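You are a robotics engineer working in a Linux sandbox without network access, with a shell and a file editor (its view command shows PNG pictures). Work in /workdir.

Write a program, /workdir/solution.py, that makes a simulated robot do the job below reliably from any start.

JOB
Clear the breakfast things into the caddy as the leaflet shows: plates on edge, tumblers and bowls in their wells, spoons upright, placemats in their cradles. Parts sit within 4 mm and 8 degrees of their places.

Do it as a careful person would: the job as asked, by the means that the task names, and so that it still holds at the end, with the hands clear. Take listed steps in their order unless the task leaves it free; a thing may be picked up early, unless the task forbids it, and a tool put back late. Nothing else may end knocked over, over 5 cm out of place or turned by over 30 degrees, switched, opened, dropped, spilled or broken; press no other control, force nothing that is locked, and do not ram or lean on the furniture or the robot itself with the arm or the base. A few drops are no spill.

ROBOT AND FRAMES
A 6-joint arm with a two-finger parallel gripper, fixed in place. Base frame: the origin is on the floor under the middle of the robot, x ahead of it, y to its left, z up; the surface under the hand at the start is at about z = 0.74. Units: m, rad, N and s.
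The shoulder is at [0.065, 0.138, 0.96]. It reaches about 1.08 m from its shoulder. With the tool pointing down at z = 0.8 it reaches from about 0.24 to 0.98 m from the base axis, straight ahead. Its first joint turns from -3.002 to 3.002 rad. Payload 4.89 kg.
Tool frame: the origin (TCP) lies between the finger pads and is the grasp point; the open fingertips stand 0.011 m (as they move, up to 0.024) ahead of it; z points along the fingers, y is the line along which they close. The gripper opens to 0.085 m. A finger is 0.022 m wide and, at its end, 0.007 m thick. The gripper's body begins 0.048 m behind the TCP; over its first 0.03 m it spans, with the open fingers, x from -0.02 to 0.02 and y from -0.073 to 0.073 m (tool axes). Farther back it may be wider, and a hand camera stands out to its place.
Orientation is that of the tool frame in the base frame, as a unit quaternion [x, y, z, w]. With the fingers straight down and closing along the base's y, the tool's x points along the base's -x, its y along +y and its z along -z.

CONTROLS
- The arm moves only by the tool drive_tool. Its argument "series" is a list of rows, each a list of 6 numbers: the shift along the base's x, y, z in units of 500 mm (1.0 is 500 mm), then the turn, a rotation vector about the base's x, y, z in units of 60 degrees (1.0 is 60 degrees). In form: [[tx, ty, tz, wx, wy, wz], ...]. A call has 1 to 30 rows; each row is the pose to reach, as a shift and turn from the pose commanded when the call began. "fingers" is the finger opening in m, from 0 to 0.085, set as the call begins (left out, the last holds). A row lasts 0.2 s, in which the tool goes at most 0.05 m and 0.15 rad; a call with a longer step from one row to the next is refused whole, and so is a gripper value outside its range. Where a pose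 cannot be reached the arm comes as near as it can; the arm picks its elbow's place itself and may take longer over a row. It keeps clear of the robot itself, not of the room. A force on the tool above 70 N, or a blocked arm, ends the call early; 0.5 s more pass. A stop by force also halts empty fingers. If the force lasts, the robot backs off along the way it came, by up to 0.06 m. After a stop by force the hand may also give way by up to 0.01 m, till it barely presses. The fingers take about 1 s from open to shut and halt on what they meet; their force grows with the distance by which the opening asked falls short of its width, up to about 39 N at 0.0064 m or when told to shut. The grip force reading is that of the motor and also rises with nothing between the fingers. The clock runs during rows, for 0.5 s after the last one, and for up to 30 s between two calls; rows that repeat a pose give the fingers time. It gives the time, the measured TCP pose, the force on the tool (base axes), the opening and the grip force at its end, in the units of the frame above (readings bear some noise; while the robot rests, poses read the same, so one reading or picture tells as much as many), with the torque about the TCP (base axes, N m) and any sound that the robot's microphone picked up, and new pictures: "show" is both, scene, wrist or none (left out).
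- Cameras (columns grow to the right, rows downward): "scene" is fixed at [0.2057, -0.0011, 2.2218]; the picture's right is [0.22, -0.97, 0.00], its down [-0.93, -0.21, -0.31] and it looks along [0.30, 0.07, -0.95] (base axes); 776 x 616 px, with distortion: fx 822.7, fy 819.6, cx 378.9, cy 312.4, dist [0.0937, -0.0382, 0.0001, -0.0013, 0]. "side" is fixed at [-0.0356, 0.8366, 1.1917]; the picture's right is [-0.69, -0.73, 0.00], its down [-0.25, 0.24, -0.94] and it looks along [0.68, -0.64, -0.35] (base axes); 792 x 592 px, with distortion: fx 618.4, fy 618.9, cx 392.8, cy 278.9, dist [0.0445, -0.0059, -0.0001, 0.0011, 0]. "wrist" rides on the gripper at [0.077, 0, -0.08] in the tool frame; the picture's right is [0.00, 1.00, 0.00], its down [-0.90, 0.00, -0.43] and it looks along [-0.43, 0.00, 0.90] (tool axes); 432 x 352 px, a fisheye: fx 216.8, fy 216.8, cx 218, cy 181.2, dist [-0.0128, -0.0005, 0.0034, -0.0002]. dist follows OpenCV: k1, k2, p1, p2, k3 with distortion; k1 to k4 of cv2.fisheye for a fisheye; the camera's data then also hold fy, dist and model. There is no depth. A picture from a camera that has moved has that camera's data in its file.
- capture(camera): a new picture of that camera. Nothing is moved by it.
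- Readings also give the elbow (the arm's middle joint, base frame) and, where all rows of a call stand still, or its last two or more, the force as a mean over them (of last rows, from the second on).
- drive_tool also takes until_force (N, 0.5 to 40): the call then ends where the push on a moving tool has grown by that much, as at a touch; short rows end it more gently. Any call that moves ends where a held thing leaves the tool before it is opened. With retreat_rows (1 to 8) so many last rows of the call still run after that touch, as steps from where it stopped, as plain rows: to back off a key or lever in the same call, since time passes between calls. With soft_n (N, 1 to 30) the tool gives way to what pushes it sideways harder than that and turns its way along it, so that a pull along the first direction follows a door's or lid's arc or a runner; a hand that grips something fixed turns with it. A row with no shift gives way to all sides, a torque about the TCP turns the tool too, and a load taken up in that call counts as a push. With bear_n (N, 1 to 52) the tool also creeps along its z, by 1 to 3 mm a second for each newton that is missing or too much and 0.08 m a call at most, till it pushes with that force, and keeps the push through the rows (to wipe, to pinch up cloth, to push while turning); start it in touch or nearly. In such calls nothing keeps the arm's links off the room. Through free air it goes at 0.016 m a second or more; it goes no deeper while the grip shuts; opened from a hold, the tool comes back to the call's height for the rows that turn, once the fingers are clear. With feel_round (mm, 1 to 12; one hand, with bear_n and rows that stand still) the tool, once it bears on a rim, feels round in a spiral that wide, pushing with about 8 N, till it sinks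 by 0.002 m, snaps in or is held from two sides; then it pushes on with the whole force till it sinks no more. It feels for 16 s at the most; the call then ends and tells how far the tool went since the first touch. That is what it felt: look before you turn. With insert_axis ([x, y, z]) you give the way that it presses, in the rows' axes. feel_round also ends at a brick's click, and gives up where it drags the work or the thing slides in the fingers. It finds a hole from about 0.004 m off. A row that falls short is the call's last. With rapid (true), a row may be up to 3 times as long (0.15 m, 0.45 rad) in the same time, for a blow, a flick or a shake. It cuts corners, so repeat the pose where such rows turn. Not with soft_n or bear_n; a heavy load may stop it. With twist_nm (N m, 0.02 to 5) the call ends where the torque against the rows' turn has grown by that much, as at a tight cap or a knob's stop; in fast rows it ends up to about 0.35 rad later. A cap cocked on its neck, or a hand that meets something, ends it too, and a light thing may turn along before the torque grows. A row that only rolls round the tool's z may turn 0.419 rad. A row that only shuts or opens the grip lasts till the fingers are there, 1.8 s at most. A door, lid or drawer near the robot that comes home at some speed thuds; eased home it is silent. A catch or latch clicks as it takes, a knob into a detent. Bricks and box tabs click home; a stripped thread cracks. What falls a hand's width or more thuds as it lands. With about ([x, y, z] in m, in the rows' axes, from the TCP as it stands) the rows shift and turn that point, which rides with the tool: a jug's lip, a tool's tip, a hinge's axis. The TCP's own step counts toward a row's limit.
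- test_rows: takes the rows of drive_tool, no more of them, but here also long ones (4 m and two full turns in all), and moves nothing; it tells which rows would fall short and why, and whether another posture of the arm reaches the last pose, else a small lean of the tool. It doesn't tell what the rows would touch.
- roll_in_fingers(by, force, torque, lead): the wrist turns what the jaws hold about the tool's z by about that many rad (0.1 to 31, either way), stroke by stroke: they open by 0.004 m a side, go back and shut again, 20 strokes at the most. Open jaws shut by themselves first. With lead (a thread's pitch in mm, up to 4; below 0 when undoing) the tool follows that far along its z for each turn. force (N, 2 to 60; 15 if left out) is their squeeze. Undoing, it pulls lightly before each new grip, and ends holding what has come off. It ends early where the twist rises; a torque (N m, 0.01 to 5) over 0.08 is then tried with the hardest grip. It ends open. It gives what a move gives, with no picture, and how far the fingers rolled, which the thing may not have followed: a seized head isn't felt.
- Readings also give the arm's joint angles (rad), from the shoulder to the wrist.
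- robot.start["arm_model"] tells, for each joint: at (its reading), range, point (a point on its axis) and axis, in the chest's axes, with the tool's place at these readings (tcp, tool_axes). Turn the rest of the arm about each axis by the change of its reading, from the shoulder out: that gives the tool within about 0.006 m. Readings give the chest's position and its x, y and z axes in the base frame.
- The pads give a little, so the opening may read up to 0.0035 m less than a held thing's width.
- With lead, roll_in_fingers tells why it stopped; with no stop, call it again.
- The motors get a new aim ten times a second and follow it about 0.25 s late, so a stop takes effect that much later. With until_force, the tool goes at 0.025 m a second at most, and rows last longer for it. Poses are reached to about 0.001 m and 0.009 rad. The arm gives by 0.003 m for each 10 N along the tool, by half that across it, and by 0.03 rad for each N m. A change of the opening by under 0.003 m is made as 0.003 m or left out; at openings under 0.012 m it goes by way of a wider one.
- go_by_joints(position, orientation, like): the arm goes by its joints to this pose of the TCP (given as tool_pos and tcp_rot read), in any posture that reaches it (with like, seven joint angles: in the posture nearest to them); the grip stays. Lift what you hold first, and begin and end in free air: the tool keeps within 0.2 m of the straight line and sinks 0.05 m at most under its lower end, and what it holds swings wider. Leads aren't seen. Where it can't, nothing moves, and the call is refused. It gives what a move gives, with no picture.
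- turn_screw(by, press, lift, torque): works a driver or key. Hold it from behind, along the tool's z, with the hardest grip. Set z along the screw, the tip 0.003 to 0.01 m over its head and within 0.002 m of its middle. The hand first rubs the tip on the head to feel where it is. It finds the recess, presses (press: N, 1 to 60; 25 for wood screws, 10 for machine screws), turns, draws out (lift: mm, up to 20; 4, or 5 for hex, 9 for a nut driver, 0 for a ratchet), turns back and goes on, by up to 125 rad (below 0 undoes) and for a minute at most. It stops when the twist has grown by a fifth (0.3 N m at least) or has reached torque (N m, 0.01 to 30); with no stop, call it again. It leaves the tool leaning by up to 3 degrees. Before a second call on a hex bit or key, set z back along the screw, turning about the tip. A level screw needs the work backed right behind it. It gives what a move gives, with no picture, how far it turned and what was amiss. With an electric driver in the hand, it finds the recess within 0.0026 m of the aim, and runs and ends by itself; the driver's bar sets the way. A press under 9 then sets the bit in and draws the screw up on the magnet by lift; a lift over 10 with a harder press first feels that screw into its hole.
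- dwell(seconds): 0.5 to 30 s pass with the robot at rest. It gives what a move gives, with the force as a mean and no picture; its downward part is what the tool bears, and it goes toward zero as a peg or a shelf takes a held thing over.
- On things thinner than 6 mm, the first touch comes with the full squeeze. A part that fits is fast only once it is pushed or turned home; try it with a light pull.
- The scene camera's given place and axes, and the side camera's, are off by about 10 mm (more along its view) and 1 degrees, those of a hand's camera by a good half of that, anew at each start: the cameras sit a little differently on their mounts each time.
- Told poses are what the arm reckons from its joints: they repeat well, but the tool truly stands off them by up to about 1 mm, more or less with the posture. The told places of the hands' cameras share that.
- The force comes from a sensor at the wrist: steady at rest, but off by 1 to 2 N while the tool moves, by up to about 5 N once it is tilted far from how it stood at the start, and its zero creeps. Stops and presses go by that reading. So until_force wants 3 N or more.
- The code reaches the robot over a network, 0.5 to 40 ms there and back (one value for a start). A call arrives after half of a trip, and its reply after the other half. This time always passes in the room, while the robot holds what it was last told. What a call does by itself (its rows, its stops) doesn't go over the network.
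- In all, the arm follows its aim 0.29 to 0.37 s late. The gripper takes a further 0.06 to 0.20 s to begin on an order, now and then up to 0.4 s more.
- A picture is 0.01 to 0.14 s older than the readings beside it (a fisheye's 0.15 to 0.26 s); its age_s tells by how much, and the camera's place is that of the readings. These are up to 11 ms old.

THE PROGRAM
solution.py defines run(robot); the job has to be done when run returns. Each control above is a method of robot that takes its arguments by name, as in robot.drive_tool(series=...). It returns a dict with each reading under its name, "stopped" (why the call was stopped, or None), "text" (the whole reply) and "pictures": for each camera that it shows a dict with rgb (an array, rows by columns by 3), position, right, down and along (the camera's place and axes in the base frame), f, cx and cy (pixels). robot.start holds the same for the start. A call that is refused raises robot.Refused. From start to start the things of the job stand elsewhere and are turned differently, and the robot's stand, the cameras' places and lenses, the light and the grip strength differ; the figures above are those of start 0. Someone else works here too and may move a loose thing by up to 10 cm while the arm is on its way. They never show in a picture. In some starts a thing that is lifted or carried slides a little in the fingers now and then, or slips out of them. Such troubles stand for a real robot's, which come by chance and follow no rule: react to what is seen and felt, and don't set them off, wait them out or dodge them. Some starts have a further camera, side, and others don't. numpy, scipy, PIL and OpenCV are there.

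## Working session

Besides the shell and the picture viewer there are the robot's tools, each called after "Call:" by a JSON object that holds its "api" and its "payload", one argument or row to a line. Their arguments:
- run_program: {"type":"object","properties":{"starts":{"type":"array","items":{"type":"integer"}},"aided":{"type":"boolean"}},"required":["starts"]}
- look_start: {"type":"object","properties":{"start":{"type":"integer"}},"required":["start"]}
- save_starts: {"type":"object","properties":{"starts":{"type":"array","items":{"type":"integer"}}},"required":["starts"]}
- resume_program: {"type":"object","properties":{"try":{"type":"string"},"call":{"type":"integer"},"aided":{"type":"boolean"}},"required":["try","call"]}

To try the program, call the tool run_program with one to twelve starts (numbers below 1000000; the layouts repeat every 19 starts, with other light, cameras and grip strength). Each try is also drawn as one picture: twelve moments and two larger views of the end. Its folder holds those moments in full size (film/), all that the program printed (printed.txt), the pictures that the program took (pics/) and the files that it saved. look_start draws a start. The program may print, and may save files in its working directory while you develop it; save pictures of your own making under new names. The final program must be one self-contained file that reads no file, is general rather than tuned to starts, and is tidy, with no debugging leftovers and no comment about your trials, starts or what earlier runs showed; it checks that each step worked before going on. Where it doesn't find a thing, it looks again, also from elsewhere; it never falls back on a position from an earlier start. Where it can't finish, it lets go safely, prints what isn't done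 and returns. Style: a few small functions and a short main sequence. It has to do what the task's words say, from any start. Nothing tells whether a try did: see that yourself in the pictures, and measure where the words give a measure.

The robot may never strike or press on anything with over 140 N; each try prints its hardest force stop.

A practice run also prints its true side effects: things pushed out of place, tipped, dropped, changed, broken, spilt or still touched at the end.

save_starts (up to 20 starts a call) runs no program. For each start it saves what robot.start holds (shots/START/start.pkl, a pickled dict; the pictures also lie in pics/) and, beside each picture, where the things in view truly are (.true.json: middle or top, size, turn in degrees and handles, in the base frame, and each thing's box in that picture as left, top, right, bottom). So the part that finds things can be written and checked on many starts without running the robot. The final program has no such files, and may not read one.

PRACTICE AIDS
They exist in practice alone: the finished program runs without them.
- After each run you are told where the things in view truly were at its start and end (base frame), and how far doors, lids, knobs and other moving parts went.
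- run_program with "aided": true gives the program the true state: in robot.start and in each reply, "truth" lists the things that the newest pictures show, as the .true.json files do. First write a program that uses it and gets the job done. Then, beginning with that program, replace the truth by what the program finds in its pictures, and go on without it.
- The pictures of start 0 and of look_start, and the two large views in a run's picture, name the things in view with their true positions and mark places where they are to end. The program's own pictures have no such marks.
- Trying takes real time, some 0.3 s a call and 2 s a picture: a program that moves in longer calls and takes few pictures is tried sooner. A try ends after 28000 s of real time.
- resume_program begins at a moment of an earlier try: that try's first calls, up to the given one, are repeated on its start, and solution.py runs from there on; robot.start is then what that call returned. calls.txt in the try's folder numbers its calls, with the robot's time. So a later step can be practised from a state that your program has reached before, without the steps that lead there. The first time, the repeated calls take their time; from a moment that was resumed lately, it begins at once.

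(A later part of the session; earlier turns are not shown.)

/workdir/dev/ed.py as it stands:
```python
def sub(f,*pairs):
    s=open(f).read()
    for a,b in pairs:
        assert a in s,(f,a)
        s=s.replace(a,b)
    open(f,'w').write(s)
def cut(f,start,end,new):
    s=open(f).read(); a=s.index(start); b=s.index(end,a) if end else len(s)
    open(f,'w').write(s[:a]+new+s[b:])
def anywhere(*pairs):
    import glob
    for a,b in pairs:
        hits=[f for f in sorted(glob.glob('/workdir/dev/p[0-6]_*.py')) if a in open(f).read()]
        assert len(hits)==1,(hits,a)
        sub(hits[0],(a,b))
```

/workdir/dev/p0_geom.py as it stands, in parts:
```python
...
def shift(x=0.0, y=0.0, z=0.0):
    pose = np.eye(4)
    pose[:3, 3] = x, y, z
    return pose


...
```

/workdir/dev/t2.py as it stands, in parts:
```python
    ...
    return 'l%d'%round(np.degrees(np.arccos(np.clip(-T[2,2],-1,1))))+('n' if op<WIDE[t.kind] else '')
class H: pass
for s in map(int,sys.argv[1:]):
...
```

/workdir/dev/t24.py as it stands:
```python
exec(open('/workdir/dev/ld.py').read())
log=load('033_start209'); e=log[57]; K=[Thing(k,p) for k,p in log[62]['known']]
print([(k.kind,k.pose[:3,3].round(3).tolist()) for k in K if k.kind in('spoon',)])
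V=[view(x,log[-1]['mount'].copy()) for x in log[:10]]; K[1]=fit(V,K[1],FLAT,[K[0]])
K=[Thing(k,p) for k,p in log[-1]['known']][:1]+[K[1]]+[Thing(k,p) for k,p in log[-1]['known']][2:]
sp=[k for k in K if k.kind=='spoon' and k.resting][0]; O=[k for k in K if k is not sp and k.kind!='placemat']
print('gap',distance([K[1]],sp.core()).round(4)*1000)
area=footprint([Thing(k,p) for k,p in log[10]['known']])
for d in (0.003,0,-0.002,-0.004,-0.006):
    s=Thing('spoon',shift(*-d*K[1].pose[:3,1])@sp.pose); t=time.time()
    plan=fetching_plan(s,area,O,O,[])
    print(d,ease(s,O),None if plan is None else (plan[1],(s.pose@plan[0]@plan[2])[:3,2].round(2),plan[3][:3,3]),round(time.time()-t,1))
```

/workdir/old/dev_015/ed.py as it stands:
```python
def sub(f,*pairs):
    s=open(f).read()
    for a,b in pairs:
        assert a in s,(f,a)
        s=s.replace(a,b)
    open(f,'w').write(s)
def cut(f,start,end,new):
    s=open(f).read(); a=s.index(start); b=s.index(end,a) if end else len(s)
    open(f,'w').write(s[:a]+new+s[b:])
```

```bash
cd /workdir/dev && python3 - <<'EOF'
exec(open('ed.py').read())
anywhere(
('''                 for skew in (-25, -15, 15, 25)]
''','''                 for skew in (-25, -15, 15, 25)]
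        ways += [(shift(y=aside), 0.02, 70) for aside in (-0.004, 0.004)]
'''),('# closing fingers swing it into line','# closing fingers swing or push it into line'))
EOF
OMP_NUM_THREADS=1 python3 t24.py; cat st107.py; sed -i 's/^class H: pass/class H: pass\ndef gauge_plates(*a): return True/' t2.py; (OMP_NUM_THREADS=1 ROUTE=1 python3 t2.py 0 1 2 3 4 5 6 7 8 9 > /tmp/a.txt 2>&1 &  OMP_NUM_THREADS=1 ROUTE=1 python3 t2.py 10 11 12 13 14 15 16 17 18 > /tmp/b.txt 2>&1; wait); cat /tmp/a.txt /tmp/b.txt
```

```text
[('spoon', [0.892, -0.04, 0.746])]
gap [ 8.6  9.   9.5  9.9 10.3 10.7 11.2 11.6 12.  12.5 12.9 13.3 13.7 14.2 14.6]
0.003 -0.004934456095127061 (0.022, array([ 0.28,  0.01, -0.96]), array([ 0.84, -0.12,  0.75])) 4.2
0 -0.013130860763090592 (0.02, array([ 0.15,  0.35, -0.93]), array([ 0.84, -0.12,  0.75])) 4.0
-0.002 -0.0197518842065873 (0.02, array([ 0.25,  0.35, -0.9 ]), array([ 0.84, -0.12,  0.75])) 3.7
-0.004 -0.020994362983724188 (0.02, array([ 0.25,  0.35, -0.9 ]), array([ 0.84, -0.12,  0.75])) 3.7
-0.006 -1 None 9.7

_K=[('caddy', [[0.03637257835945081, 0.999338298847535, -4.109346122941883e-16, 0.7309131251948633], [-0.9993382988475351, 0.03637257835945082, -6.252006268781686e-15, 0.06894984913708438], [-6.232922557642136e-15, 6.380642843026851e-16, 0.9999999999999999, 0.7399999999999213], [0.0, 0.0, 0.0, 1.0]]), ('leaflet', [[-0.12186934340514732, 0.992546151641322, 0.0, 1.014], [-0.992546151641322, -0.12186934340514732, 0.0, 0.006000000000000005], [0.0, 0.0, 0.9999999999999999, 0.74], [0.0, 0.0, 0.0, 1.0]]), ('spoon', [[-1.6104018812711832e-17, 0.9992823921904728, -0.03787744260223983, 0.8496638834024782], [-3.8878414940492566e-16, -0.03787744260223983, -0.9992823921904728, -0.24628633332154795], [-1.0, -1.3663131393013521e-18, 3.8911513391133624e-16, 0.7459999999999956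], [0.0, 0.0, 0.0, 1.0]]), ('placemat', [[1.7667801978249261e-16, -0.28856592484208543, 0.957460028941173, 0.7075075435151504], [5.323359279870378e-17, 0.957460028941173, 0.28856592484208543, -0.4181052336901335], [-1.0, -1.421887611370534e-20, 1.8452354287283947e-16, 0.7574999999999996], [0.0, 0.0, 0.0, 1.0]]), ('placemat', [[-2.2132761289191182e-16, -0.2781458257813965, -0.9605388589746826, 0.724796178479708], [6.351667307400882e-17, -0.9605388589746826, 0.2781458257813965, 0.5635816994350401], [-1.0000000000000002, 5.511189756696901e-19, 2.302606702298444e-16, 0.7574999999999994], [0.0, 0.0, 0.0, 1.0]]), ('plate', [[0.037367554189017556, 0.05230132548038232, -0.9979319802706622, 0.8369750459056412], [-0.9993015876957184, 0.0019035936694570283, -0.037319072335172086, 0.15885612845313354], [-5.2179948635818705e-05, 0.9986295347545737, 0.05233593023073389, 0.8418072394740267], [0.0, 0.0, 0.0, 1.0]]), ('plate', [[0.03655306363572634, 0.05230132548038228, -0.9979621460214997, 0.8050094404760068], [-0.999331713421151, 0.0019035936694570261, -0.03650346397107662, 0.15562560874492917], [-9.465126788410759e-06, 0.9986295347545736, 0.052335955387043956, 0.8418104864547443], [0.0, 0.0, 0.0, 1.0]]), ('tumbler', [[0.25822774157898926, -0.9660840716412906, -6.406253558098604e-16, 0.8273298586632598], [0.9660840716412907, 0.25822774157898926, -6.283162555998356e-15, 0.013770811987874323], [6.2354905037120084e-15, 1.0035889246716848e-15, 0.9999999999999999, 0.7942999999999221], [0.0, 0.0, 0.0, 1.0]]), ('tumbler', [[0.5311656508398317, 0.8472679926492547, -4.292498731056309e-16, 0.8303090929003746], [-0.8472679926492548, 0.5311656508398317, -6.200466642278706e-15, -0.06445460597017227], [-5.025454137271078e-15, 3.6571645778877914e-15, 0.9999999999999998, 0.7942999999999208], [0.0, 0.0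, 0.0, 1.0]]), ('bowl', [[0.8472702967462777, -0.5311619755323926, -4.289288461007217e-16, 0.7481817351880069], [0.5311619755323927, 0.8472702967462779, -6.261435348104334e-15, 0.011615130602966955], [3.68925503988625e-15, 5.077297492188304e-15, 0.9999999999999999, 0.7707999999999218], [0.0, 0.0, 0.0, 1.0]]), ('bowl', [[0.7325682059949504, 0.680693634144862, -4.502807881403686e-16, 0.7508783168450806], [-0.680693634144862, 0.7325682059949505, -6.207976217922259e-15, -0.06681368374247054], [-3.895868503300397e-15, 4.854269266887508e-15, 0.9999999999999998, 0.7707999999999214], [0.0, 0.0, 0.0, 1.0]])]
_PUT=np.array([[0.4681695725633429, -0.883638642956416, -4.109346122941883e-16, 0.7334800411109291], [0.8836386429564161, 0.46816957256334296, -6.252006268781686e-15, 0.19362571264995407], [5.716901416890509e-15, 2.5638813993674056e-15, 0.9999999999999999, 0.8242999999999221], [0.0, 0.0, 0.0, 1.0]])
_MOUNT=[0.0005594031908959547, 0.0022142883093256936, -0.007684122947204416, -0.012723054424499298, 0.006555485982714621, -0.0015756445913796841]
0:  | pl[l22] pl[l22] tu[l0] tu[l0] bo[l24] bo[l0] sp[l-39 r0 s0] Fsp[l20 r0 s0] sp[l-39 r0 s0] ma[l15 g44/5] ma[l0 g45/5]  26s
1:  | pl[l22] pl[l22] tu[l0] tu[l0] bo[l0] bo[l0] Fsp[l0 r0 s0] sp[l-39 r0 s0] sp[l-39 r0 s0] ma[l15 g44/5] ma[l0 g45/5]  32s
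2:  | pl[l22] pl[l22] tu[l0] tu[l0] bo[l0] bo[l0] sp[l-39 r0 s0] Fsp[l0 r0 s0] sp[l-39 r0 s0] ma[l15 g44/5] ma[l0 g45/5]  33s
3:  Fsp[l-21 r21 s0] | pl[l22] pl[l22] tu[l0] tu[l0] bo[l0] bo[l0] sp[l-39 r0 s0] Fsp[l0 r-10 s0] sp[l-39 r0 s0] ma[l15 g44/5] ma[l15 g44/5]  35s
4:  Fsp[l20 r-9 s0] | pl[l22] pl[l22] tu[l15] tu[l0] bo[l12] bo[l0] sp[l-39 r0 s0] sp[l-39 r0 s0] ma[l15 g44/5] ma[l0 g45/5]  29s
5:  | pl[l22] pl[l22] tu[l0] tu[l0] bo[l0] bo[l0] sp[l-39 r0 s0] sp[l-39 r0 s0] ma[l15 g44/5] ma[l0 g45/5]  26s
6:  | pl[l22] pl[l22] tu[l30] tu[l0] bo[l0] bo[l0] Fsp[l0 r0 s0] sp[l-39 r0 s0] Fsp[l0 r0 s0] sp[l-39 r0 s0] ma[l15 g44/5] ma[l0 g45/5]  32s
7:  | pl[l22] pl[l22] tu[l0] tu[l0] bo[l0] bo[l0] Fsp[l-19 r0 s0] sp[l-39 r0 s0] sp[l-39 r0 s0] ma[l15 g44/5] ma[l0 g45/5]  32s
8:  | pl[l22] pl[l22] tu[l0] tu[l0] bo[l0] bo[l0] sp[l-39 r0 s0] sp[l-39 r0 s0] ma[l15 g44/5] ma[l0 g45/5]  27s
9:  | pl[l22] pl[l22] tu[l0] tu[l0] bo[l0] bo[l0] sp[l-39 r0 s0] sp[l-39 r0 s0 g3/20] ma[l15 g44/5] ma[l0 g45/5]  24s
10:  | pl[l22] pl[l22] tu[l15] tu[l0] bo[l0] bo[l0] sp[l-39 r0 s0] sp[l-39 r0 s0] ma[l15 g44/5] ma[l0 g45/5]  22s
11:  | pl[l22] pl[l22] tu[l0] tu[l0] bo[l0] bo[l0] Fsp[l0 r10 s0] sp[l-39 r0 s0] sp[l-39 r0 s0] ma[l15 g44/5] ma[l0 g45/5]  32s
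12:  | pl[l22] pl[l22] tu[l0] tu[l0] bo[l0] bo[l0] Fsp[l0 r0 s0] sp[l-39 r0 s0] Fsp[l0 r0 s0] sp[l-39 r0 s0] ma[l15 g44/5] ma[l0 g45/5]  36s
13:  Fbo[l12 g2/18] | pl[l22] pl[l22] tu[l0] tu[l0] bo[l0] bo[l0] Fsp[l-52 r0 s14] sp[l-39 r0 s0] Fsp[l0 r10 s0] sp[l-39 r0 s0] ma[l15 g44/5] ma[l15 g44/5]  45s
14:  | pl[l22] pl[l22] tu[l15] tu[l0] bo[l0] bo[l0] Fsp[l0 r0 s0] sp[l-39 r0 s0] Fsp[l0 r0 s0] sp[l-39 r0 s0] ma[l15 g44/5] ma[l0 g45/5]  39s
15:  | pl[l22] pl[l22] tu[l0] tu[l0] bo[l0] bo[l0] Fsp[l0 r0 s0] sp[l-39 r0 s0] Fsp[l0 r10 s0] sp[l-39 r0 s0] ma[l15 g44/5] ma[l0 g45/5]  34s
16:  | pl[l22] pl[l22] tu[l0] tu[l0] bo[l0] bo[l0] Fsp[l0 r0 s0] sp[l-39 r0 s0] sp[l-39 r0 s0] ma[l15 g44/5] ma[l0 g45/5]  30s
17:  | pl[l22] pl[l22] tu[l0] tu[l0] bo[l0] bo[l0] Fsp[l0 r0 s0] sp[l-39 r0 s0] Fsp[l0 r0 s0] sp[l-39 r0 s0] ma[l15 g44/5] ma[l0 g45/5]  40s
18:  | pl[l22] pl[l22] tu[l0] tu[l0] bo[l0] bo[l0] Fsp[l0 r0 s0] sp[l-39 r0 s0] sp[l-39 r0 s0] ma[l15 g44/5] ma[l0 g45/5]  29s
```

```bash
cd /workdir; ls; ls dev; cat dev/build.sh; wc -l dev/p*.py
```

```text
dev
old
pics
runs
shots
solution.py
start0
v
base.py
build.sh
ck.py
dbg.py
dr.py
drop.py
e029.txt
e030.txt
e1.py
e2.py
e3.py
e4.py
e5.py
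e5d.py
e6.py
ed.py
ev.py
fitm.py
harness.py
he14.npy
ld.py
m1.py
m2.py
m3.py
m4.py
mx.py
o.png
ov.py
p0_geom.py
p1_kin.py
p2_shapes.py
p3_vision.py
p4_hand.py
p5_plan.py
p6_job.py
pl.py
pp.py
pq.py
ptest.py
pv.py
px.py
px2.py
px3.pkl
px3.py
px4.py
px5.py
px6.py
px7.py
px8.py
r190.py
rk.py
rk2.py
sh.py
sl.py
sl2.py
sl3.py
slip.py
sm.py
spy.py
sqtest.py
sqtest2.py
st107.py
stop1.py
t1.py
t10.py
t11.py
t12.py
t13.py
t14.py
t15.py
t16.py
t17.py
t18.py
t19.py
t2.py
t20.py
t21.py
t22.py
t23.py
t24.py
t3.py
t4.py
t5.py
t6.py
t7.py
t8.py
t9.py
t9b.py
tidy1.py
tip.py
vis.py
zs.py
#!/bin/bash
cd /workdir/dev; cat p0_geom.py p1_kin.py p2_shapes.py p3_vision.py p4_hand.py p5_plan.py p6_job.py $@ > ../solution.py; python3 -c "import ast;ast.parse(open('../solution.py').read())"
   54 dev/p0_geom.py
   67 dev/p1_kin.py
  154 dev/p2_shapes.py
  170 dev/p3_vision.py
  150 dev/p4_hand.py
  142 dev/p5_plan.py
  394 dev/p6_job.py
   21 dev/pl.py
   17 dev/pp.py
   18 dev/pq.py
   34 dev/ptest.py
   24 dev/pv.py
   17 dev/px.py
   21 dev/px2.py
   25 dev/px3.py
   13 dev/px4.py
   28 dev/px5.py
   20 dev/px6.py
   28 dev/px7.py
   25 dev/px8.py
 1422 total
```

```bash
cd /workdir/dev; cat p0_geom.py p1_kin.py p2_shapes.py
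```

```text
"""Clears the breakfast things into the caddy in the leaflet's order: plates, tumblers, bowls,
spoons, placemats.

The hand camera finds the caddy and the things by their outlines. Each thing is then looked at
once more, grasped, carried low, set down by feel and checked in its place. After any setback
the robot looks again and goes on from what it finds. The main sequence is `run`, at the end.
"""
from functools import cache
from itertools import islice, pairwise, product

import cv2
import numpy as np
from scipy.spatial.transform import Rotation

TABLE = 0.74
X, Y, Z = np.eye(3)
DEG = np.pi / 180


# ---------------------------------------------------------------- poses (4 x 4 matrices)

def shift(x=0.0, y=0.0, z=0.0):
    pose = np.eye(4)
    pose[:3, 3] = x, y, z
    return pose


def turn(vector):
    pose = np.eye(4)
    pose[:3, :3] = Rotation.from_rotvec(vector).as_matrix()
    return pose


def apply(pose, points):
    return np.asarray(points) @ pose[:3, :3].T + pose[:3, 3]


def rotvec(pose):
    return Rotation.from_matrix(pose[:3, :3]).as_rotvec()


def nudge(pose, six):
    """The pose, shifted and turned in its own axes."""
    return pose @ shift(*six[:3]) @ turn(six[3:6])


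def unit(vectors):
    return vectors / (np.linalg.norm(vectors, axis=-1, keepdims=True) + 1e-12)


inv, norm = np.linalg.inv, np.linalg.norm
DOWN = turn(Y * np.pi)


# ---------------------------------------------------------------- the arm's build

SHOULDER = np.array([0.06, 0.0, 0.96])
UPPER_ARM, FOREARM, SIDE_STEP, WRIST_LINK, TOOL_LENGTH = 0.4246, 0.392, 0.134, 0.1, 0.242
REACH = UPPER_ARM + FOREARM - 0.012  # of the forearm's end


def posture(tool):
    """For a tool pose: the angles (base, pitch, bend, roll) that orient it, the places of the
    arm's last housings, and how much reach is to spare (below zero: out of reach)."""
    wrist = tool[:3, 3] - TOOL_LENGTH * tool[:3, 2]
    x, y, _ = wrist - SHOULDER
    base = np.arctan2(y, x) - np.arcsin(SIDE_STEP / max(np.hypot(x, y), SIDE_STEP))
    local = turn(-Z * base) @ tool @ DOWN
    pitch, bend, roll = Rotation.from_matrix(local[:3, :3]).as_euler("YXZ")
    side = turn(Z * base)[:3, 1]
    link = (turn(Z * base) @ turn(Y * pitch))[:3, 0]
    forearm_end = wrist - WRIST_LINK * link - SIDE_STEP * side
    stretch = norm(forearm_end - SHOULDER)
    spare = min(REACH - stretch, stretch - 0.17,
                0.3 * (2.95 - abs(roll)), 0.3 * (1.36 - bend), 1.2 + bend, 0.3 * (1.75 - abs(pitch)))
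    aim = (forearm_end - SHOULDER) / stretch
    lift = np.arccos(np.clip((UPPER_ARM ** 2 + stretch ** 2 - FOREARM ** 2) / (2 * UPPER_ARM * stretch), -1, 1))
    elbow = SHOULDER + UPPER_ARM * (aim * np.cos(lift) + np.cross(aim, side) * np.sin(lift))
    housings = [wrist, wrist - WRIST_LINK * link, *np.linspace(forearm_end, elbow, 5)[:3]]
    return np.array([base, pitch, bend, roll]), housings, spare


def fingertips(opening):
    """How far the fingertips stand ahead of the TCP."""
    return np.sqrt(0.05715 ** 2 - (opening / 2 - 0.0052) ** 2) - 0.0325


def balls(tool, opening):
    """Balls (x, y, z, radius) that cover the fingers, the hand, its camera and the forearm."""
    tip, pad = fingertips(opening), opening / 2
    hand = [(0, 0, z, 0.045) for z in (-0.095, -0.13, -0.165)] + [(0.085, 0, -0.088, 0.026), (-0.04, 0, -0.1, 0.025)]
    for s in (-1, 1):
        hand += [(x, s * (pad + 0.002), tip - back, 0.005) for x in (-0.006, 0.006) for back in (0.005, 0.015)]
        hand += [(0, s * (pad + 0.004), tip - 0.028, 0.012), (0, s * (pad + 0.014), tip - 0.046, 0.017),
                 (0, s * (0.047 + 0.17 * pad), -0.045 - 0.5 * pad, 0.019), (0, s * (0.025 + 0.6 * pad), -0.035, 0.019)]
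    hand = np.array(hand)
    return np.vstack([np.c_[apply(tool, hand[:, :3]), hand[:, 3]], np.c_[posture(tool)[1], np.full(5, 0.065)]])


def clearance(covers, things):
    """The least gap from a set of balls (or from each of many sets) to the things and the table.
    The fingers' small balls may go right down to the table."""
    middles, radii = covers[..., :3], covers[..., 3]
    gaps = middles[..., 2] - TABLE
    gaps = np.where((radii > 0) & (radii < 0.018), radii + 20 * (gaps - radii + 0.0025), gaps)
    for thing in things:
        near = norm(middles - thing.pose[:3, 3], axis=-1) < SPAN[thing.kind] + radii + 0.03
        if near.any():
            gaps[near] = np.minimum(gaps[near], distance([thing], middles[near]))
    return (gaps - radii).min(-1)


def merit(tool, opening, things):
    """How good a tool pose is; below zero it is out of reach or touches something."""
    angles, _, spare = posture(tool)
    if spare < 0:
        return spare - 1
    gap = clearance(balls(tool, opening), things)
    return gap - 0.001 if gap < 0.001 else min(gap, 0.02) + 0.15 * min(spare, 0.04) + 0.0004 * (np.pi - abs(angles[3]))


# ---------------------------------------------------------------- the things' shapes
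# A thing's origin is its middle and its z axis is its long or round axis. The caddy's origin is on
# the table, with x to the right and y to the back as in the leaflet's view from above.
# An outline is a table of rows: point, outward normal, tint. The tint weighs the logarithms
# of red, green and blue so that their sum is higher inside the outline than outside.

STEEL, RED, WOOD = np.array([-0.7, 0, 1.0]), np.array([1.0, -1, 0]), np.array([0, 1.3, -0.3])
CANE, PAPER = np.array([1.5, 0, -0.5]), np.array([0, 0, 1.0])
LYING = turn(Y * 90 * DEG)


def line(start, end, normal, tint, step=0.005):
    count = max(2, int(norm(np.subtract(end, start)) / step))
    points = np.linspace(start, end, 2 * count + 1)[1::2]
    return np.hstack([points, np.tile([*normal, *tint], (count, 1))])


def oblong(x0, x1, y0, y1, z, tint, step=0.005):
    corners = [(x0, y0, z), (x1, y0, z), (x1, y1, z), (x0, y1, z), (x0, y0, z)]
    return np.vstack([line(a, b, n, tint, step) for a, b, n in zip(corners, corners[1:], (-Y, X, Y, -X))])


def oval(x, y, z, radii, tint, count=48):
    angles = np.arange(count) * 2 * np.pi / count
    rays, radii = np.c_[np.cos(angles), np.sin(angles), 0 * angles], np.r_[radii * np.ones(2), 1]
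    return np.hstack([rays * radii + (x, y, z), unit(rays / radii), np.tile(tint, (count, 1))])


def turned(spin, *parts):
    """The parts of an outline, joined and turned."""
    rows = np.vstack(parts)
    return np.hstack([apply(spin, rows[:, :3]), apply(spin, rows[:, 3:6]), rows[:, 6:]])


def toppled(half, foot, mouth):
    """The outline of a cup on its side, from half its height and its two radii: the two sides,
    the rim, and the upper half of the foot, whose underside only mirrors the table."""
    sides = [line((0, foot * s, -half), (0, (mouth - 0.0015) * s, half), Y * s, STEEL, 0.004) for s in (-1, 1)]
    base, rim = oval(0, 0, -half, foot, STEEL, 32)[10:23], oval(0, 0, half, mouth, STEEL, 48)
    base[:, 3:6], rim[:, 3:6] = unit(0.2 * base[:, 3:6] - Z), unit(rim[:, 3:6] + Z)
    return np.vstack([*sides, base, rim])


def block(x0, x1, y0, y1, z0, z1, rounding=0.0):
    """A solid: middle, half sizes, and the radius of its corners round z."""
    return [(x0 + x1) / 2, (y0 + y1) / 2, (z0 + z1) / 2, (x1 - x0) / 2, (y1 - y0) / 2, (z1 - z0) / 2, rounding]


def drum(radius, z0, z1):
    return block(-radius, radius, -radius, radius, z0, z1, radius)


WELLS_X, HOLES_X, HOLES_Y = (0.0575, 0.1363), (-0.1245, -0.0445), 0.0071
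CADDY_BLOCKS = [(-0.18, 0.18, -0.132, 0.132, 0, 0.01), (0.015, 0.1792, -0.0256, 0.1305, 0, 0.034),
                (-0.15, -0.02, -0.0096, 0.0244, 0, 0.05), (-0.1565, -0.1455, -0.131, -0.028, 0, 0.034),
                (0.1458, 0.1568, -0.131, -0.028, 0, 0.034)]
CADDY_BLOCKS += [(x - 0.0097, x + 0.0097, *ys, 0, 0.03) for x in (-0.1, 0.1003)
                 for ys in ((-0.1312, -0.1256), (-0.0857, -0.0739), (-0.0337, -0.028))]
RACK = (-0.18, 0.01, 0.0545, 0.126, 0, 0.088)

OUTLINES = {
    "caddy": np.vstack([oblong(*b[:4], b[5], WOOD) for b in CADDY_BLOCKS]
                       + [oval(x, y, 0.034, r, -WOOD) for x in WELLS_X for y, r in ((0.094, 0.0261), (0.016, 0.0342))]
                       + [oval(x, HOLES_Y, 0.05, 0.0074, -WOOD, 16) for x in HOLES_X]),
    "leaflet": np.vstack([line((-0.21, -0.095, 0), (0.21, -0.095, 0), -Y, PAPER, 0.01)]
                         + [line((0.21 * s, 0.6 * z - 0.11, z), (0.21 * s, 0.6 * z - 0.08, z), X * s, PAPER, 0.003)
                            for s in (-1, 1) for z in (0.02, 0.05, 0.085)]),
    "plate": oval(0, 0, 0.0095, 0.09, STEEL, 96),
    "racked": np.vstack([*[np.roll(oval(0, 0, 0.0095, radius, tint, 96), 5, 0)[:59]  # both edges of the rim
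                           for radius, tint in ((0.09, STEEL), (0.0875, -STEEL))],
                         [[*row[:3], *-unit(row[3:6] + 2.5 * Z), *STEEL]  # the back edge of the wall
                          for row in oval(0, 0, -0.007, 0.082, STEEL, 96)[8:41]]]),
    "tumbler": oval(0, 0, 0.042, 0.029, STEEL),
    "bowl": oval(0, 0, 0.0185, 0.037, STEEL),
    "spoon": turned(inv(LYING), oblong(-0.0725, 0.0115, -0.006, 0.006, 0, RED, 0.002),
                    oval(0.0515, 0, 0, (0.021, 0.0135), STEEL, 32)),
    "standing": np.vstack([line((0, 0.006 * s, -0.03), (0, 0.006 * s, 0.01), Y * s, RED, 0.002) for s in (-1, 1)]),
    "placemat": turned(inv(LYING),
                       *[line((-0.125, 0.0175 * s, 0), (0.125, 0.0175 * s, 0), Y * s, CANE) for s in (-1, 1)],
                       *[line((x * s, -0.007, 0.017), (x * s, 0.007, 0.017), X * s * side, -STEEL, 0.0015)
                         for s in (-1, 1) for x, side in ((0.0045, -1), (0.128, 1))]),
    "toppled tumbler": toppled(0.042, 0.0218, 0.029),
    "toppled bowl": toppled(0.0185, 0.025, 0.037),
}
CUPS = ("tumbler", "bowl")
SLENDER = ("spoon", "standing", "placemat", "toppled tumbler", "toppled bowl")
SOLIDS = {
    "caddy": [block(*b) for b in CADDY_BLOCKS + [RACK]],
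    "leaflet": [block(-0.215, 0.215, 0.6 * z[0] - 0.097, 0.1, *z) for z in pairwise(np.linspace(0, 0.52, 17) ** 2)],
    "plate": [drum(0.09, -0.01, 0.01)],
    "tumbler": [drum(0.029, -0.0425, 0.0425)],
    "bowl": [drum(0.037, -0.019, 0.019)],
    "spoon": [drum(0.006, -0.0725, 0.03), block(-0.004, 0.004, -0.0135, 0.0135, 0.03, 0.0725)],
    "placemat": [drum(0.0175, -0.14, 0.14)],
}
RESTING = {"caddy": shift(), "leaflet": shift(), "plate": shift(z=0.01), "tumbler": shift(z=0.0425),
           "bowl": shift(z=0.019), "spoon": shift(z=0.006) @ LYING, "placemat": shift(z=0.0175) @ LYING,
           "toppled tumbler": shift(z=0.0265) @ turn(Y * 86.5 * DEG),
           "toppled bowl": shift(z=0.03) @ turn(Y * 73 * DEG)}


class Thing:
    def __init__(self, kind, pose):
        self.kind, self.pose = kind, pose

    @property
    def aspect(self):
        """The name of the outline that it shows."""
        if self.kind == "plate" and self.pose[2, 1] > 0.98 and self.pose[2, 3] < TABLE + 0.12:
            return "racked"
        if self.kind == "spoon" and self.pose[2, 2] > 0.98 and self.pose[2, 3] < TABLE + 0.1:
            return "standing"
        return f"toppled {self.kind}" if self.kind in CUPS and self.pose[2, 2] < 0.6 else self.kind

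    @property
    def resting(self):
        """Whether it lies squarely on the table."""
        rest = shift(z=TABLE) @ RESTING.get(self.aspect, shift())
        tilt = np.arccos(0.9999 * self.pose[2, 2]) - np.arccos(rest[2, 2])
        return abs(self.pose[2, 3] - rest[2, 3]) < 0.003 and abs(tilt) < 0.04

    def core(self):
        """Points along its axis, well inside it."""
        length = max(abs(solid[2]) + solid[5] for solid in SOLIDS[self.kind]) - 0.005
        return apply(self.pose, np.linspace(-length * Z, length * Z, 15))

    def surface(self):
        """Points that span its solids."""
        points = []
        for *middle, x, y, z, rounding in SOLIDS[self.kind]:
            ring = oval(0, 0, 0, x, Z, 4 + int(200 * x)) if rounding else oblong(-x, x, -y, y, 0, Z, 0.015)
            points += [ring[:, :3] + middle + Z * level for level in np.linspace(-z, z, 2 + int(z / 0.015))]
        return apply(self.pose, np.vstack(points))


SPAN = {kind: norm(Thing(kind, shift()).surface(), axis=1).max() for kind in SOLIDS}


def distance(things, points):
    """How far each point is from the nearest of these things (below zero: inside one)."""
    nearest = np.full(points.shape[:-1], np.inf)
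    for thing in things:
        local = np.moveaxis(apply(inv(thing.pose), points), -1, 0)
        for *middle, x, y, z, rounding in SOLIDS[thing.kind]:
            a, b, up = (np.abs(p - m) - half for p, m, half in zip(local, middle, (x - rounding, y - rounding, z)))
            nearest = np.minimum(nearest, corner(corner(a, b) - rounding, up))
    return nearest


def corner(a, b):
    """The signed distance from the quarter plane where a and b are both below zero."""
    return np.sqrt(np.maximum(a, 0) ** 2 + np.maximum(b, 0) ** 2) + np.minimum(np.maximum(a, b), 0)
```

```bash
cd /workdir/dev; cat p3_vision.py p4_hand.py
```

```text
# ---------------------------------------------------------------- seeing

class View:
    """A picture of the hand camera. `mount` corrects the camera's told place."""

    def __init__(self, picture, opening, mount):
        self.lens, self.opening, self.mount = picture, opening, mount
        self.told = shift(*picture["position"])
        self.told[:3, :3] = np.column_stack([picture["right"], picture["down"], picture["along"]])
        self.rgb = cv2.GaussianBlur(picture["rgb"].astype(np.float32), (0, 0), 0.6) + 8

    @property
    def camera(self):
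        return nudge(self.told, self.mount)

    def project(self, points):
        lens, local = self.lens, apply(inv(self.camera), points)
        angle = np.arctan2(norm(local[..., :2], axis=-1), local[..., 2])[..., None]
        angle = angle * np.polyval([*lens["dist"][::-1], 1], np.minimum(angle, 1.3) ** 2)
        return unit(local[..., :2]) * angle * (lens["f"], lens["fy"]) + (lens["cx"], lens["cy"])

    def shows(self, pixels):
        """Which pixels lie in the picture and off the gripper."""
        across, row = np.abs(pixels[..., 0] - self.lens["cx"]), pixels[..., 1]
        aside = across - 930 * self.opening
        gripper = (aside > -6) & (row > 203 + 130 * self.opening + 0.5 * np.maximum(aside - 25, 0))
        inside = (across < 208) & (np.hypot(across, row - self.lens["cy"]) < 215) & (row > 4) & (row < 325)
        return inside & ~gripper

    def colours(self, pixels):
        pixels = pixels.astype(np.float32)
        return cv2.remap(self.rgb, pixels[..., 0], pixels[..., 1], cv2.INTER_CUBIC, borderMode=cv2.BORDER_REPLICATE)


def slopes(views, grid, tint):
    """The direction in which the tint rises, on a level grid of points, averaged over the views."""
    total, weights = 0, 1e-6
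    for view in views:
        pixels, ray = view.project(grid), view.camera[:3, 3] - grid
        weight = (view.shows(pixels) * unit(ray)[..., 2] / (ray ** 2).sum(-1)).clip(0)[..., None]
        level = cv2.GaussianBlur(np.log(np.maximum(view.colours(pixels), 4)) @ tint, (0, 0), 1.0)
        slope = np.dstack(np.gradient(level))
        slope = np.dstack([slope, -(slope * ray[..., :2]).sum(-1) / np.maximum(ray[..., 2], 0.01)])
        total = total + weight * slope / np.maximum(norm(slope, axis=-1, keepdims=True), 0.07)
        weights = weights + weight
    return (total / weights).astype(np.float32)


def search(views, outline, middle, reach, spins, cell):
    """The poses within reach (along x, y, z) of `middle` in which the outline matches the views
    best, with their scores."""
    border = int(norm(outline[:, :3], axis=1).max() / cell) + 2
    xs, ys, levels = (np.arange(-int(r / cell), int(r / cell) + 1) for r in reach)
    wide = [np.arange(cells[0] - border, cells[-1] + border + 1) for cells in (xs, ys)]
    grid = middle + cell * np.stack(np.meshgrid(*wide, [0], indexing="ij"), -1)[:, :, 0]
    layer = cache(lambda level, *tint: slopes(views, grid + cell * level * Z, np.array(tint)))
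    best, which = np.zeros((len(xs), len(ys))), np.zeros((len(xs), len(ys), 2), int)
    for number, spin in enumerate(spins):
        rows = turned(spin, outline).astype(np.float32)
        cells = (np.round(rows[:, :3] / cell).astype(int) + (border, border, 0)).tolist()
        for level in levels:
            score = -sum(layer(level + k, *row[6:])[i:i + len(xs), j:j + len(ys)] @ row[3:6]
                         for (i, j, k), row in zip(cells, rows)) / len(rows)
            which[score > best], best = (number, level), np.maximum(best, score)
    peaks = map(tuple, np.argwhere((best == cv2.dilate(best, np.ones((9, 9), np.uint8))) & (best > 0)))
    return [(best[i, j], shift(*middle + cell * np.array([xs[i], ys[j], which[i, j, 1]])) @ spins[which[i, j, 0]])
            for i, j in sorted(peaks, key=lambda at: -best[at])[:10]]


def silhouette(aspect, eye):
    """The outline as it is seen from the eye (in the thing's axes), and its direction at each point."""
    outline = OUTLINES[aspect].copy()
    if aspect not in SLENDER:
        return outline, np.cross(Z, outline[:, 3:6])
    outline[:, 1] *= 1 + 0.5 * np.minimum(outline[:, 1] ** 2 / (eye[:2] @ eye[:2]), 0.25)
    outline = turned(turn(Z * np.arctan2(-eye[1], -eye[0])), outline)
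    directions = np.cross(unit(eye * (1, 1, 0)), outline[:, 3:6])
    if not aspect.startswith("toppled"):
        return outline, directions
    ends, facing = outline[:, 5] != 0, (eye - outline[:, :3]) * outline[:, 3:6]
    directions[ends] = np.cross(Z, outline[ends, 3:6])
    hidden = (outline[:, 5] > 0) & (facing[:, :2].sum(1) * facing[:, 2] > 0)  # the rim, inside the silhouette
    return outline[~hidden], directions[~hidden]


def edges(view, thing, reach, screens):
    """Looks across the thing's outline for its edges. Gives their points (in its own axes), the
    pixels found, the normals there, weights, and how many of the points were in sight."""
    outline, directions = silhouette(thing.aspect, apply(inv(thing.pose), view.camera[:3, 3]))
    points, normals = apply(thing.pose, outline[:, :3]), outline[:, 3:6] @ thing.pose[:3, :3].T
    pixels = view.project(points)
    along = unit(view.project(apply(thing.pose, outline[:, :3] + 1e-4 * directions)) - pixels)
    across = along[:, ::-1] * (1, -1)
    across *= np.sign(((view.project(points + 1e-4 * normals) - pixels) * across).sum(1))[:, None]
    sight = points[:, None] + unit(view.camera[:3, 3] - points)[:, None] * np.arange(0.004, 0.16, 0.006)[:, None]
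    visible = view.shows(pixels) & (distance(screens, sight).min(1) > -0.001)
    steps = np.arange(-reach - 1, reach + 1.01, 0.25)
    colours = np.mean([view.colours((pixels + k * along)[:, None] + steps[:, None] * across[:, None])
                       for k in (-1.5, 0, 1.5)], 0)
    level = (colours / colours.mean(1, keepdims=True) * outline[:, None, 6:]).sum(-1)
    drop, steps = level[:, :-6] - level[:, 6:], steps[4:-4]
    before, here, after = drop[:, :-2], drop[:, 1:-1], drop[:, 2:]
    strength = here * ((here >= before) & (here > after)) * np.exp(-0.5 * (steps / reach) ** 2)
    at = np.arange(len(points)), strength.argmax(1)
    offset = steps[at[1]] + 0.125 * (before - after)[at] / np.minimum((before - 2 * here + after)[at], -1e-6)
    good = visible & (strength[at] > 0.06)
    found = pixels + offset[:, None] * across
    return outline[good, :3], found[good], across[good], np.minimum(strength[at][good] / 0.25, 1), visible.sum()


def fit(views, thing, leeway, screens=(), frame=None, reaches=(6, 4, 2.5, 2)):
    """Draws the thing's outline onto the edges in the views. `leeway` is how far it may plausibly
    shift and turn, in the frame (the base's axes at its middle, if none is given); six further
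    numbers let the camera's mount be fitted too. Gives the fitted thing, with `share` (how much of
    its visible outline matches) and `sight` (how many whole outlines' worth was visible)."""
    frame = shift(*thing.pose[:3, 3]) if frame is None else frame
    mount, leeway = views[0].mount, np.array(leeway) + 1e-9
    x = np.r_[np.zeros(6), mount][:len(leeway)] / leeway

    def moved(x):
        mount[:len(x) - 6] = (x * leeway)[6:]
        return Thing(thing.kind, nudge(frame, x * leeway) @ inv(frame) @ thing.pose)

    def misses(x):
        pose = moved(x).pose
        return np.concatenate([((view.project(apply(pose, points)) - pixels) * normals).sum(1)
                               for view, (points, pixels, normals, *_) in zip(views, found)])

    for reach in reaches:
        found = [edges(view, moved(x), reach, screens) for view in views]
        weights = np.concatenate([f[3] for f in found])
        for _ in range(3):
            miss = misses(x)
            slope = np.array([misses(x + step) - miss for step in 1e-3 * np.eye(len(x))]) / 1e-3
            trust = slope * weights ** 2 / (1 + (miss / (reach / 4)) ** 2)
            x = x - np.linalg.solve(trust @ slope.T + np.eye(len(x)), trust @ miss + x)
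    fitted, whole = moved(x), len(OUTLINES[thing.aspect])
    fitted.sight = sum(f[-1] for f in found) / whole
    fitted.share = weights[np.abs(misses(x)) < 1.6].sum() / whole / max(fitted.sight, 0.25)
    return fitted


FLAT, ASKEW = (0.01, 0.01, 0, 0, 0, 0.1), (0.01, 0.01, 0.01, 0.1, 0.1, 0.1)
YAWS = {"caddy": range(0, 360, 3), "leaflet": range(-130, -49, 3), "spoon": range(0, 360, 5),
        "placemat": range(0, 180, 3), "toppled tumbler": range(0, 360, 10), "toppled bowl": range(0, 360, 10)}
TILTS = {"plate": range(0, 91, 10), "tumbler": range(0, 46, 15), "bowl": range(0, 46, 15), "spoon": range(30, 151, 12),
         "placemat": range(69, 91, 7), "toppled tumbler": range(60, 106, 15), "toppled bowl": range(60, 91, 15)}


def sparse(aspect, count):
    return OUTLINES[aspect][::max(1, len(OUTLINES[aspect]) // count)]


def search_table(views, aspect):
    """Poses in which a thing may rest on the table."""
    rest = shift(0.75, 0.05, TABLE) @ RESTING[aspect]
    spins = [turn(Z * yaw * DEG) @ turn(rotvec(rest)) for yaw in YAWS.get(aspect, [0])]
    count, cell = (160, 0.004) if aspect in ("caddy", "leaflet") else (40, 0.003)
    return search(views, sparse(aspect, count), rest[:3, 3], (0.48, 0.8, 0), spins, cell)


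def search_askew(views, aspect, near):
    """Poses in which a thing may lie near a point, tilted or on top of something."""
    step = 8 if aspect in ("spoon", "placemat") else 12
    spins = [turn(Z * yaw * DEG) @ turn(Y * tilt * DEG) for tilt in TILTS[aspect]
             for yaw in np.linspace(0, 360, 1 + int(360 / step * np.sin(tilt * DEG)), endpoint=False)]
    outline = sparse(aspect, 36 if aspect.startswith("toppled") else 24)
    return search(views, outline, np.r_[near[:2], TABLE + 0.06], (0.17, 0.17, 0.05), spins, 0.004)


# ---------------------------------------------------------------- moving

class Setback(Exception):
    """A step did not work."""


def backed(tool, by=0.07):
    return tool @ shift(z=-by)


def between(start, end, shares, pivot=np.eye(4), delay=0.0):
    """Poses on the way from start to end. The pivot (tool axes) goes straight, the turn about the
    vertical goes the way round that the wrist allows, and the tilting waits for `delay` of the way."""
    swing = (posture(end)[0] - posture(start)[0])[[0, 3]].sum()
    tilt = rotvec(turn(-Z * swing) @ end @ inv(start))
    a, b = start @ pivot, end @ pivot
    facing = shift(*-a[:3, 3]) @ a @ inv(pivot)
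    return [shift(*(a + t * (b - a))[:3, 3]) @ turn(Z * swing * t) @ turn(tilt * max(t - delay, 0) / (1 - delay))
            @ facing for t in shares]


def within_reach(tool):
    """The pose, drawn in toward the shoulder if it lies too far out."""
    inward = unit((SHOULDER - tool[:3, 3]) * (1, 1, 0))
    nearer = (shift(*inward * d) @ tool for d in np.arange(0, 0.2, 0.01))
    return next((pose for pose in nearer if norm(posture(pose)[1][2] - SHOULDER) < REACH + 0.002), tool)


def raised(path, start, end, cover, things):
    """The path, with each pose raised as far as it takes to pass the things. Gives the rises too."""
    covers, steps = np.array([cover(pose) for pose in path]), np.arange(len(path))
    at_start, at_end = (max(clearance(cover(pose), things), 0.002) for pose in (start, end))
    wanted = np.minimum(np.minimum(at_start + 0.005 * steps, at_end + 0.005 * steps[::-1]), 0.02) - 0.001
    rises = np.full(len(path), 0.315)
    for step in 0.16 / 2 ** np.arange(6):
        rises -= step * (clearance(covers + np.multiply.outer(rises - step, [0, 0, 1, 0])[:, None], things) > wanted)
    rises[[0, -1]] = np.maximum(rises[[0, -1]], [(start - path[0])[2, 3], (end - path[-1])[2, 3]])
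    rises = (rises - 0.02 * np.maximum(np.abs(steps[:, None] - steps) - 1, 0)).max(1)
    return [within_reach(shift(z=rise) @ pose) for rise, pose in zip(rises, path)], rises


def route(start, end, opening, things, load, area):
    """A way from start to above end that keeps the arm and its load clear of the things. The empty
    hand flies high. A load stays low, level and among the things, where a fall does it no harm."""
    pivot, cargo = (np.eye(4), np.zeros((0, 3))) if load is None else (load.pose, load.surface())
    if load and load.kind in ("tumbler", "placemat"):  # held so deep that it may sink in the grip and stay
        things = [Thing(thing.kind, shift(z=0.01) @ thing.pose) for thing in things]
    shares, (a, b) = np.linspace(0, 1, 25), ((pose @ pivot)[:3, 3] for pose in (start, end))
    heights = a[2] + shares * (b - a)[2]
    sink = np.minimum(heights - TABLE - 0.13, 0) if load is None else heights - heights.min()
    bends = (product((0, -0.05, 0.05, -0.11, 0.11, -0.18, 0.18), (0, -0.05, 0.05), (0.6, 0)) if load
             else product((0, -0.11, 0.11), [0], [0]))

    def cover(tool):
        return np.vstack([balls(tool, opening), np.c_[apply(tool, cargo), np.full(len(cargo), -0.01)]])

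    ways, least_spare = [], min(posture(start)[2], posture(end)[2], 0) - 0.015
    for bow, wave, delay in bends:
        aside = np.outer(bow * np.sin(np.pi * shares) + wave * np.sin(2 * np.pi * shares), unit(np.cross(Z, b - a)))
        path = [within_reach(shift(*step) @ pose)
                for step, pose in zip(aside - np.outer(sink, Z), between(start, end, shares, pivot, delay))]
        path, rises = raised(path, start, end, cover, things)
        if min(posture(pose)[2] for pose in path) > least_spare:
            track = np.array([(pose @ pivot)[:3, 3] for pose in path])
            astray = np.array([max(0.03 - cv2.pointPolygonTest(area, (x, y), True), 0) for x, y, _ in track])
            ways.append((norm(np.diff(track, axis=0), axis=1) @ (0.02 + rises + astray)[1:], path))
    return min(ways, key=lambda way: way[0])[1] if ways else None


def footprint(things):
    """The part of the table that the things show to be there."""
    return cv2.convexHull(np.vstack([thing.surface()[:, :2] for thing in things]).astype(np.float32))


class Hand:
    def __init__(self, robot):
        self.robot, self.mount, self.area = robot, np.zeros(6), np.zeros((1, 2), np.float32)
        self.note(robot.start)

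    def note(self, reply):
        self.pose = shift(*reply["tool_pos"]) @ turn(Rotation.from_quat(reply["tcp_rot"]).as_rotvec())
        self.opening, self.stopped = reply["width"], reply["stopped"]

    def drive(self, poses, **options):
        rows = [[*(pose - self.pose)[:3, 3] / 0.5, *rotvec(pose @ inv(self.pose)) / (60 * DEG)] for pose in poses]
        try:
            self.note(self.robot.drive_tool(series=rows, **options))
        except self.robot.Refused as refusal:
            raise Setback(str(refusal)) from refusal

    def follow(self, path, pace, **options):
        """Goes through the poses, at most `pace` metres a row, until something stops it."""
        path = [self.pose] + path
        turns = [rotvec(b @ inv(a)) for a, b in zip(path, path[1:])]
        lengths = [max(norm((b - a)[:3, 3]), 0.3 * norm(w)) + 1e-9 for a, b, w in zip(path, path[1:], turns)]
        marks = np.r_[0, np.cumsum(lengths)]
        count = int(marks[-1] / pace) + 1
        poses = []
        for where in np.interp(np.arange(1, count + 1) / count, marks / marks[-1], np.arange(len(path))):
            i = min(int(where), len(turns) - 1)
            poses.append(turn(turns[i] * (where - i)) @ path[i])
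            poses[-1][:3, 3] = (path[i] + (where - i) * (path[i + 1] - path[i]))[:3, 3]
        for first in range(0, count, 29):
            stretch = poses[first:first + 29]
            self.drive(stretch + stretch[-1:], **options)
            if not self.stopped and norm((self.pose - stretch[-1])[:3, 3]) > 0.015:
                self.stopped = "the arm fell short"
            if self.stopped:
                break

    def move(self, *path, pace=0.01):
        self.follow(list(path), pace)
        if self.stopped:
            raise Setback(self.stopped)

    def feel(self, goal, force=5.0, pace=0.004):
        """Creeps toward the goal until something pushes back. Returns how far short it ended."""
        self.follow([goal], pace, until_force=force)
        return norm((self.pose - goal)[:3, 3])

    def travel(self, goal, things, load=None):
        """Goes round and over the things to the goal, feeling its way for the last of the descent."""
        path = route(self.pose, goal, self.opening, things, load, self.area)
        if path is None:
            raise Setback("no clear way for the arm")
        self.move(*path, pace=0.02 if load else 0.035)
        if norm((path[-1] - goal)[:3, 3]) > 0.001 and self.feel(goal, 8) > 0.005:
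            raise Setback("something is in the way")

    def fingers(self, opening):
        self.drive([self.pose] * 4, fingers=opening)

    def look(self):
        return View(self.robot.capture(camera="wrist")["pictures"]["wrist"], self.opening, self.mount)

    def tour(self, poses, things):
        """Takes a picture from each of the poses that it can get to."""
        views = []
        for pose in [pose for pose in map(within_reach, poses) if merit(pose, 0.085, things) > 0]:
            try:
                self.travel(pose, things)
            except Setback as setback:
                print(f"One view is left out: {setback}")
                continue
            if self.opening < 0.083:
                self.fingers(0.085)
            views.append(self.look())
        return views
```

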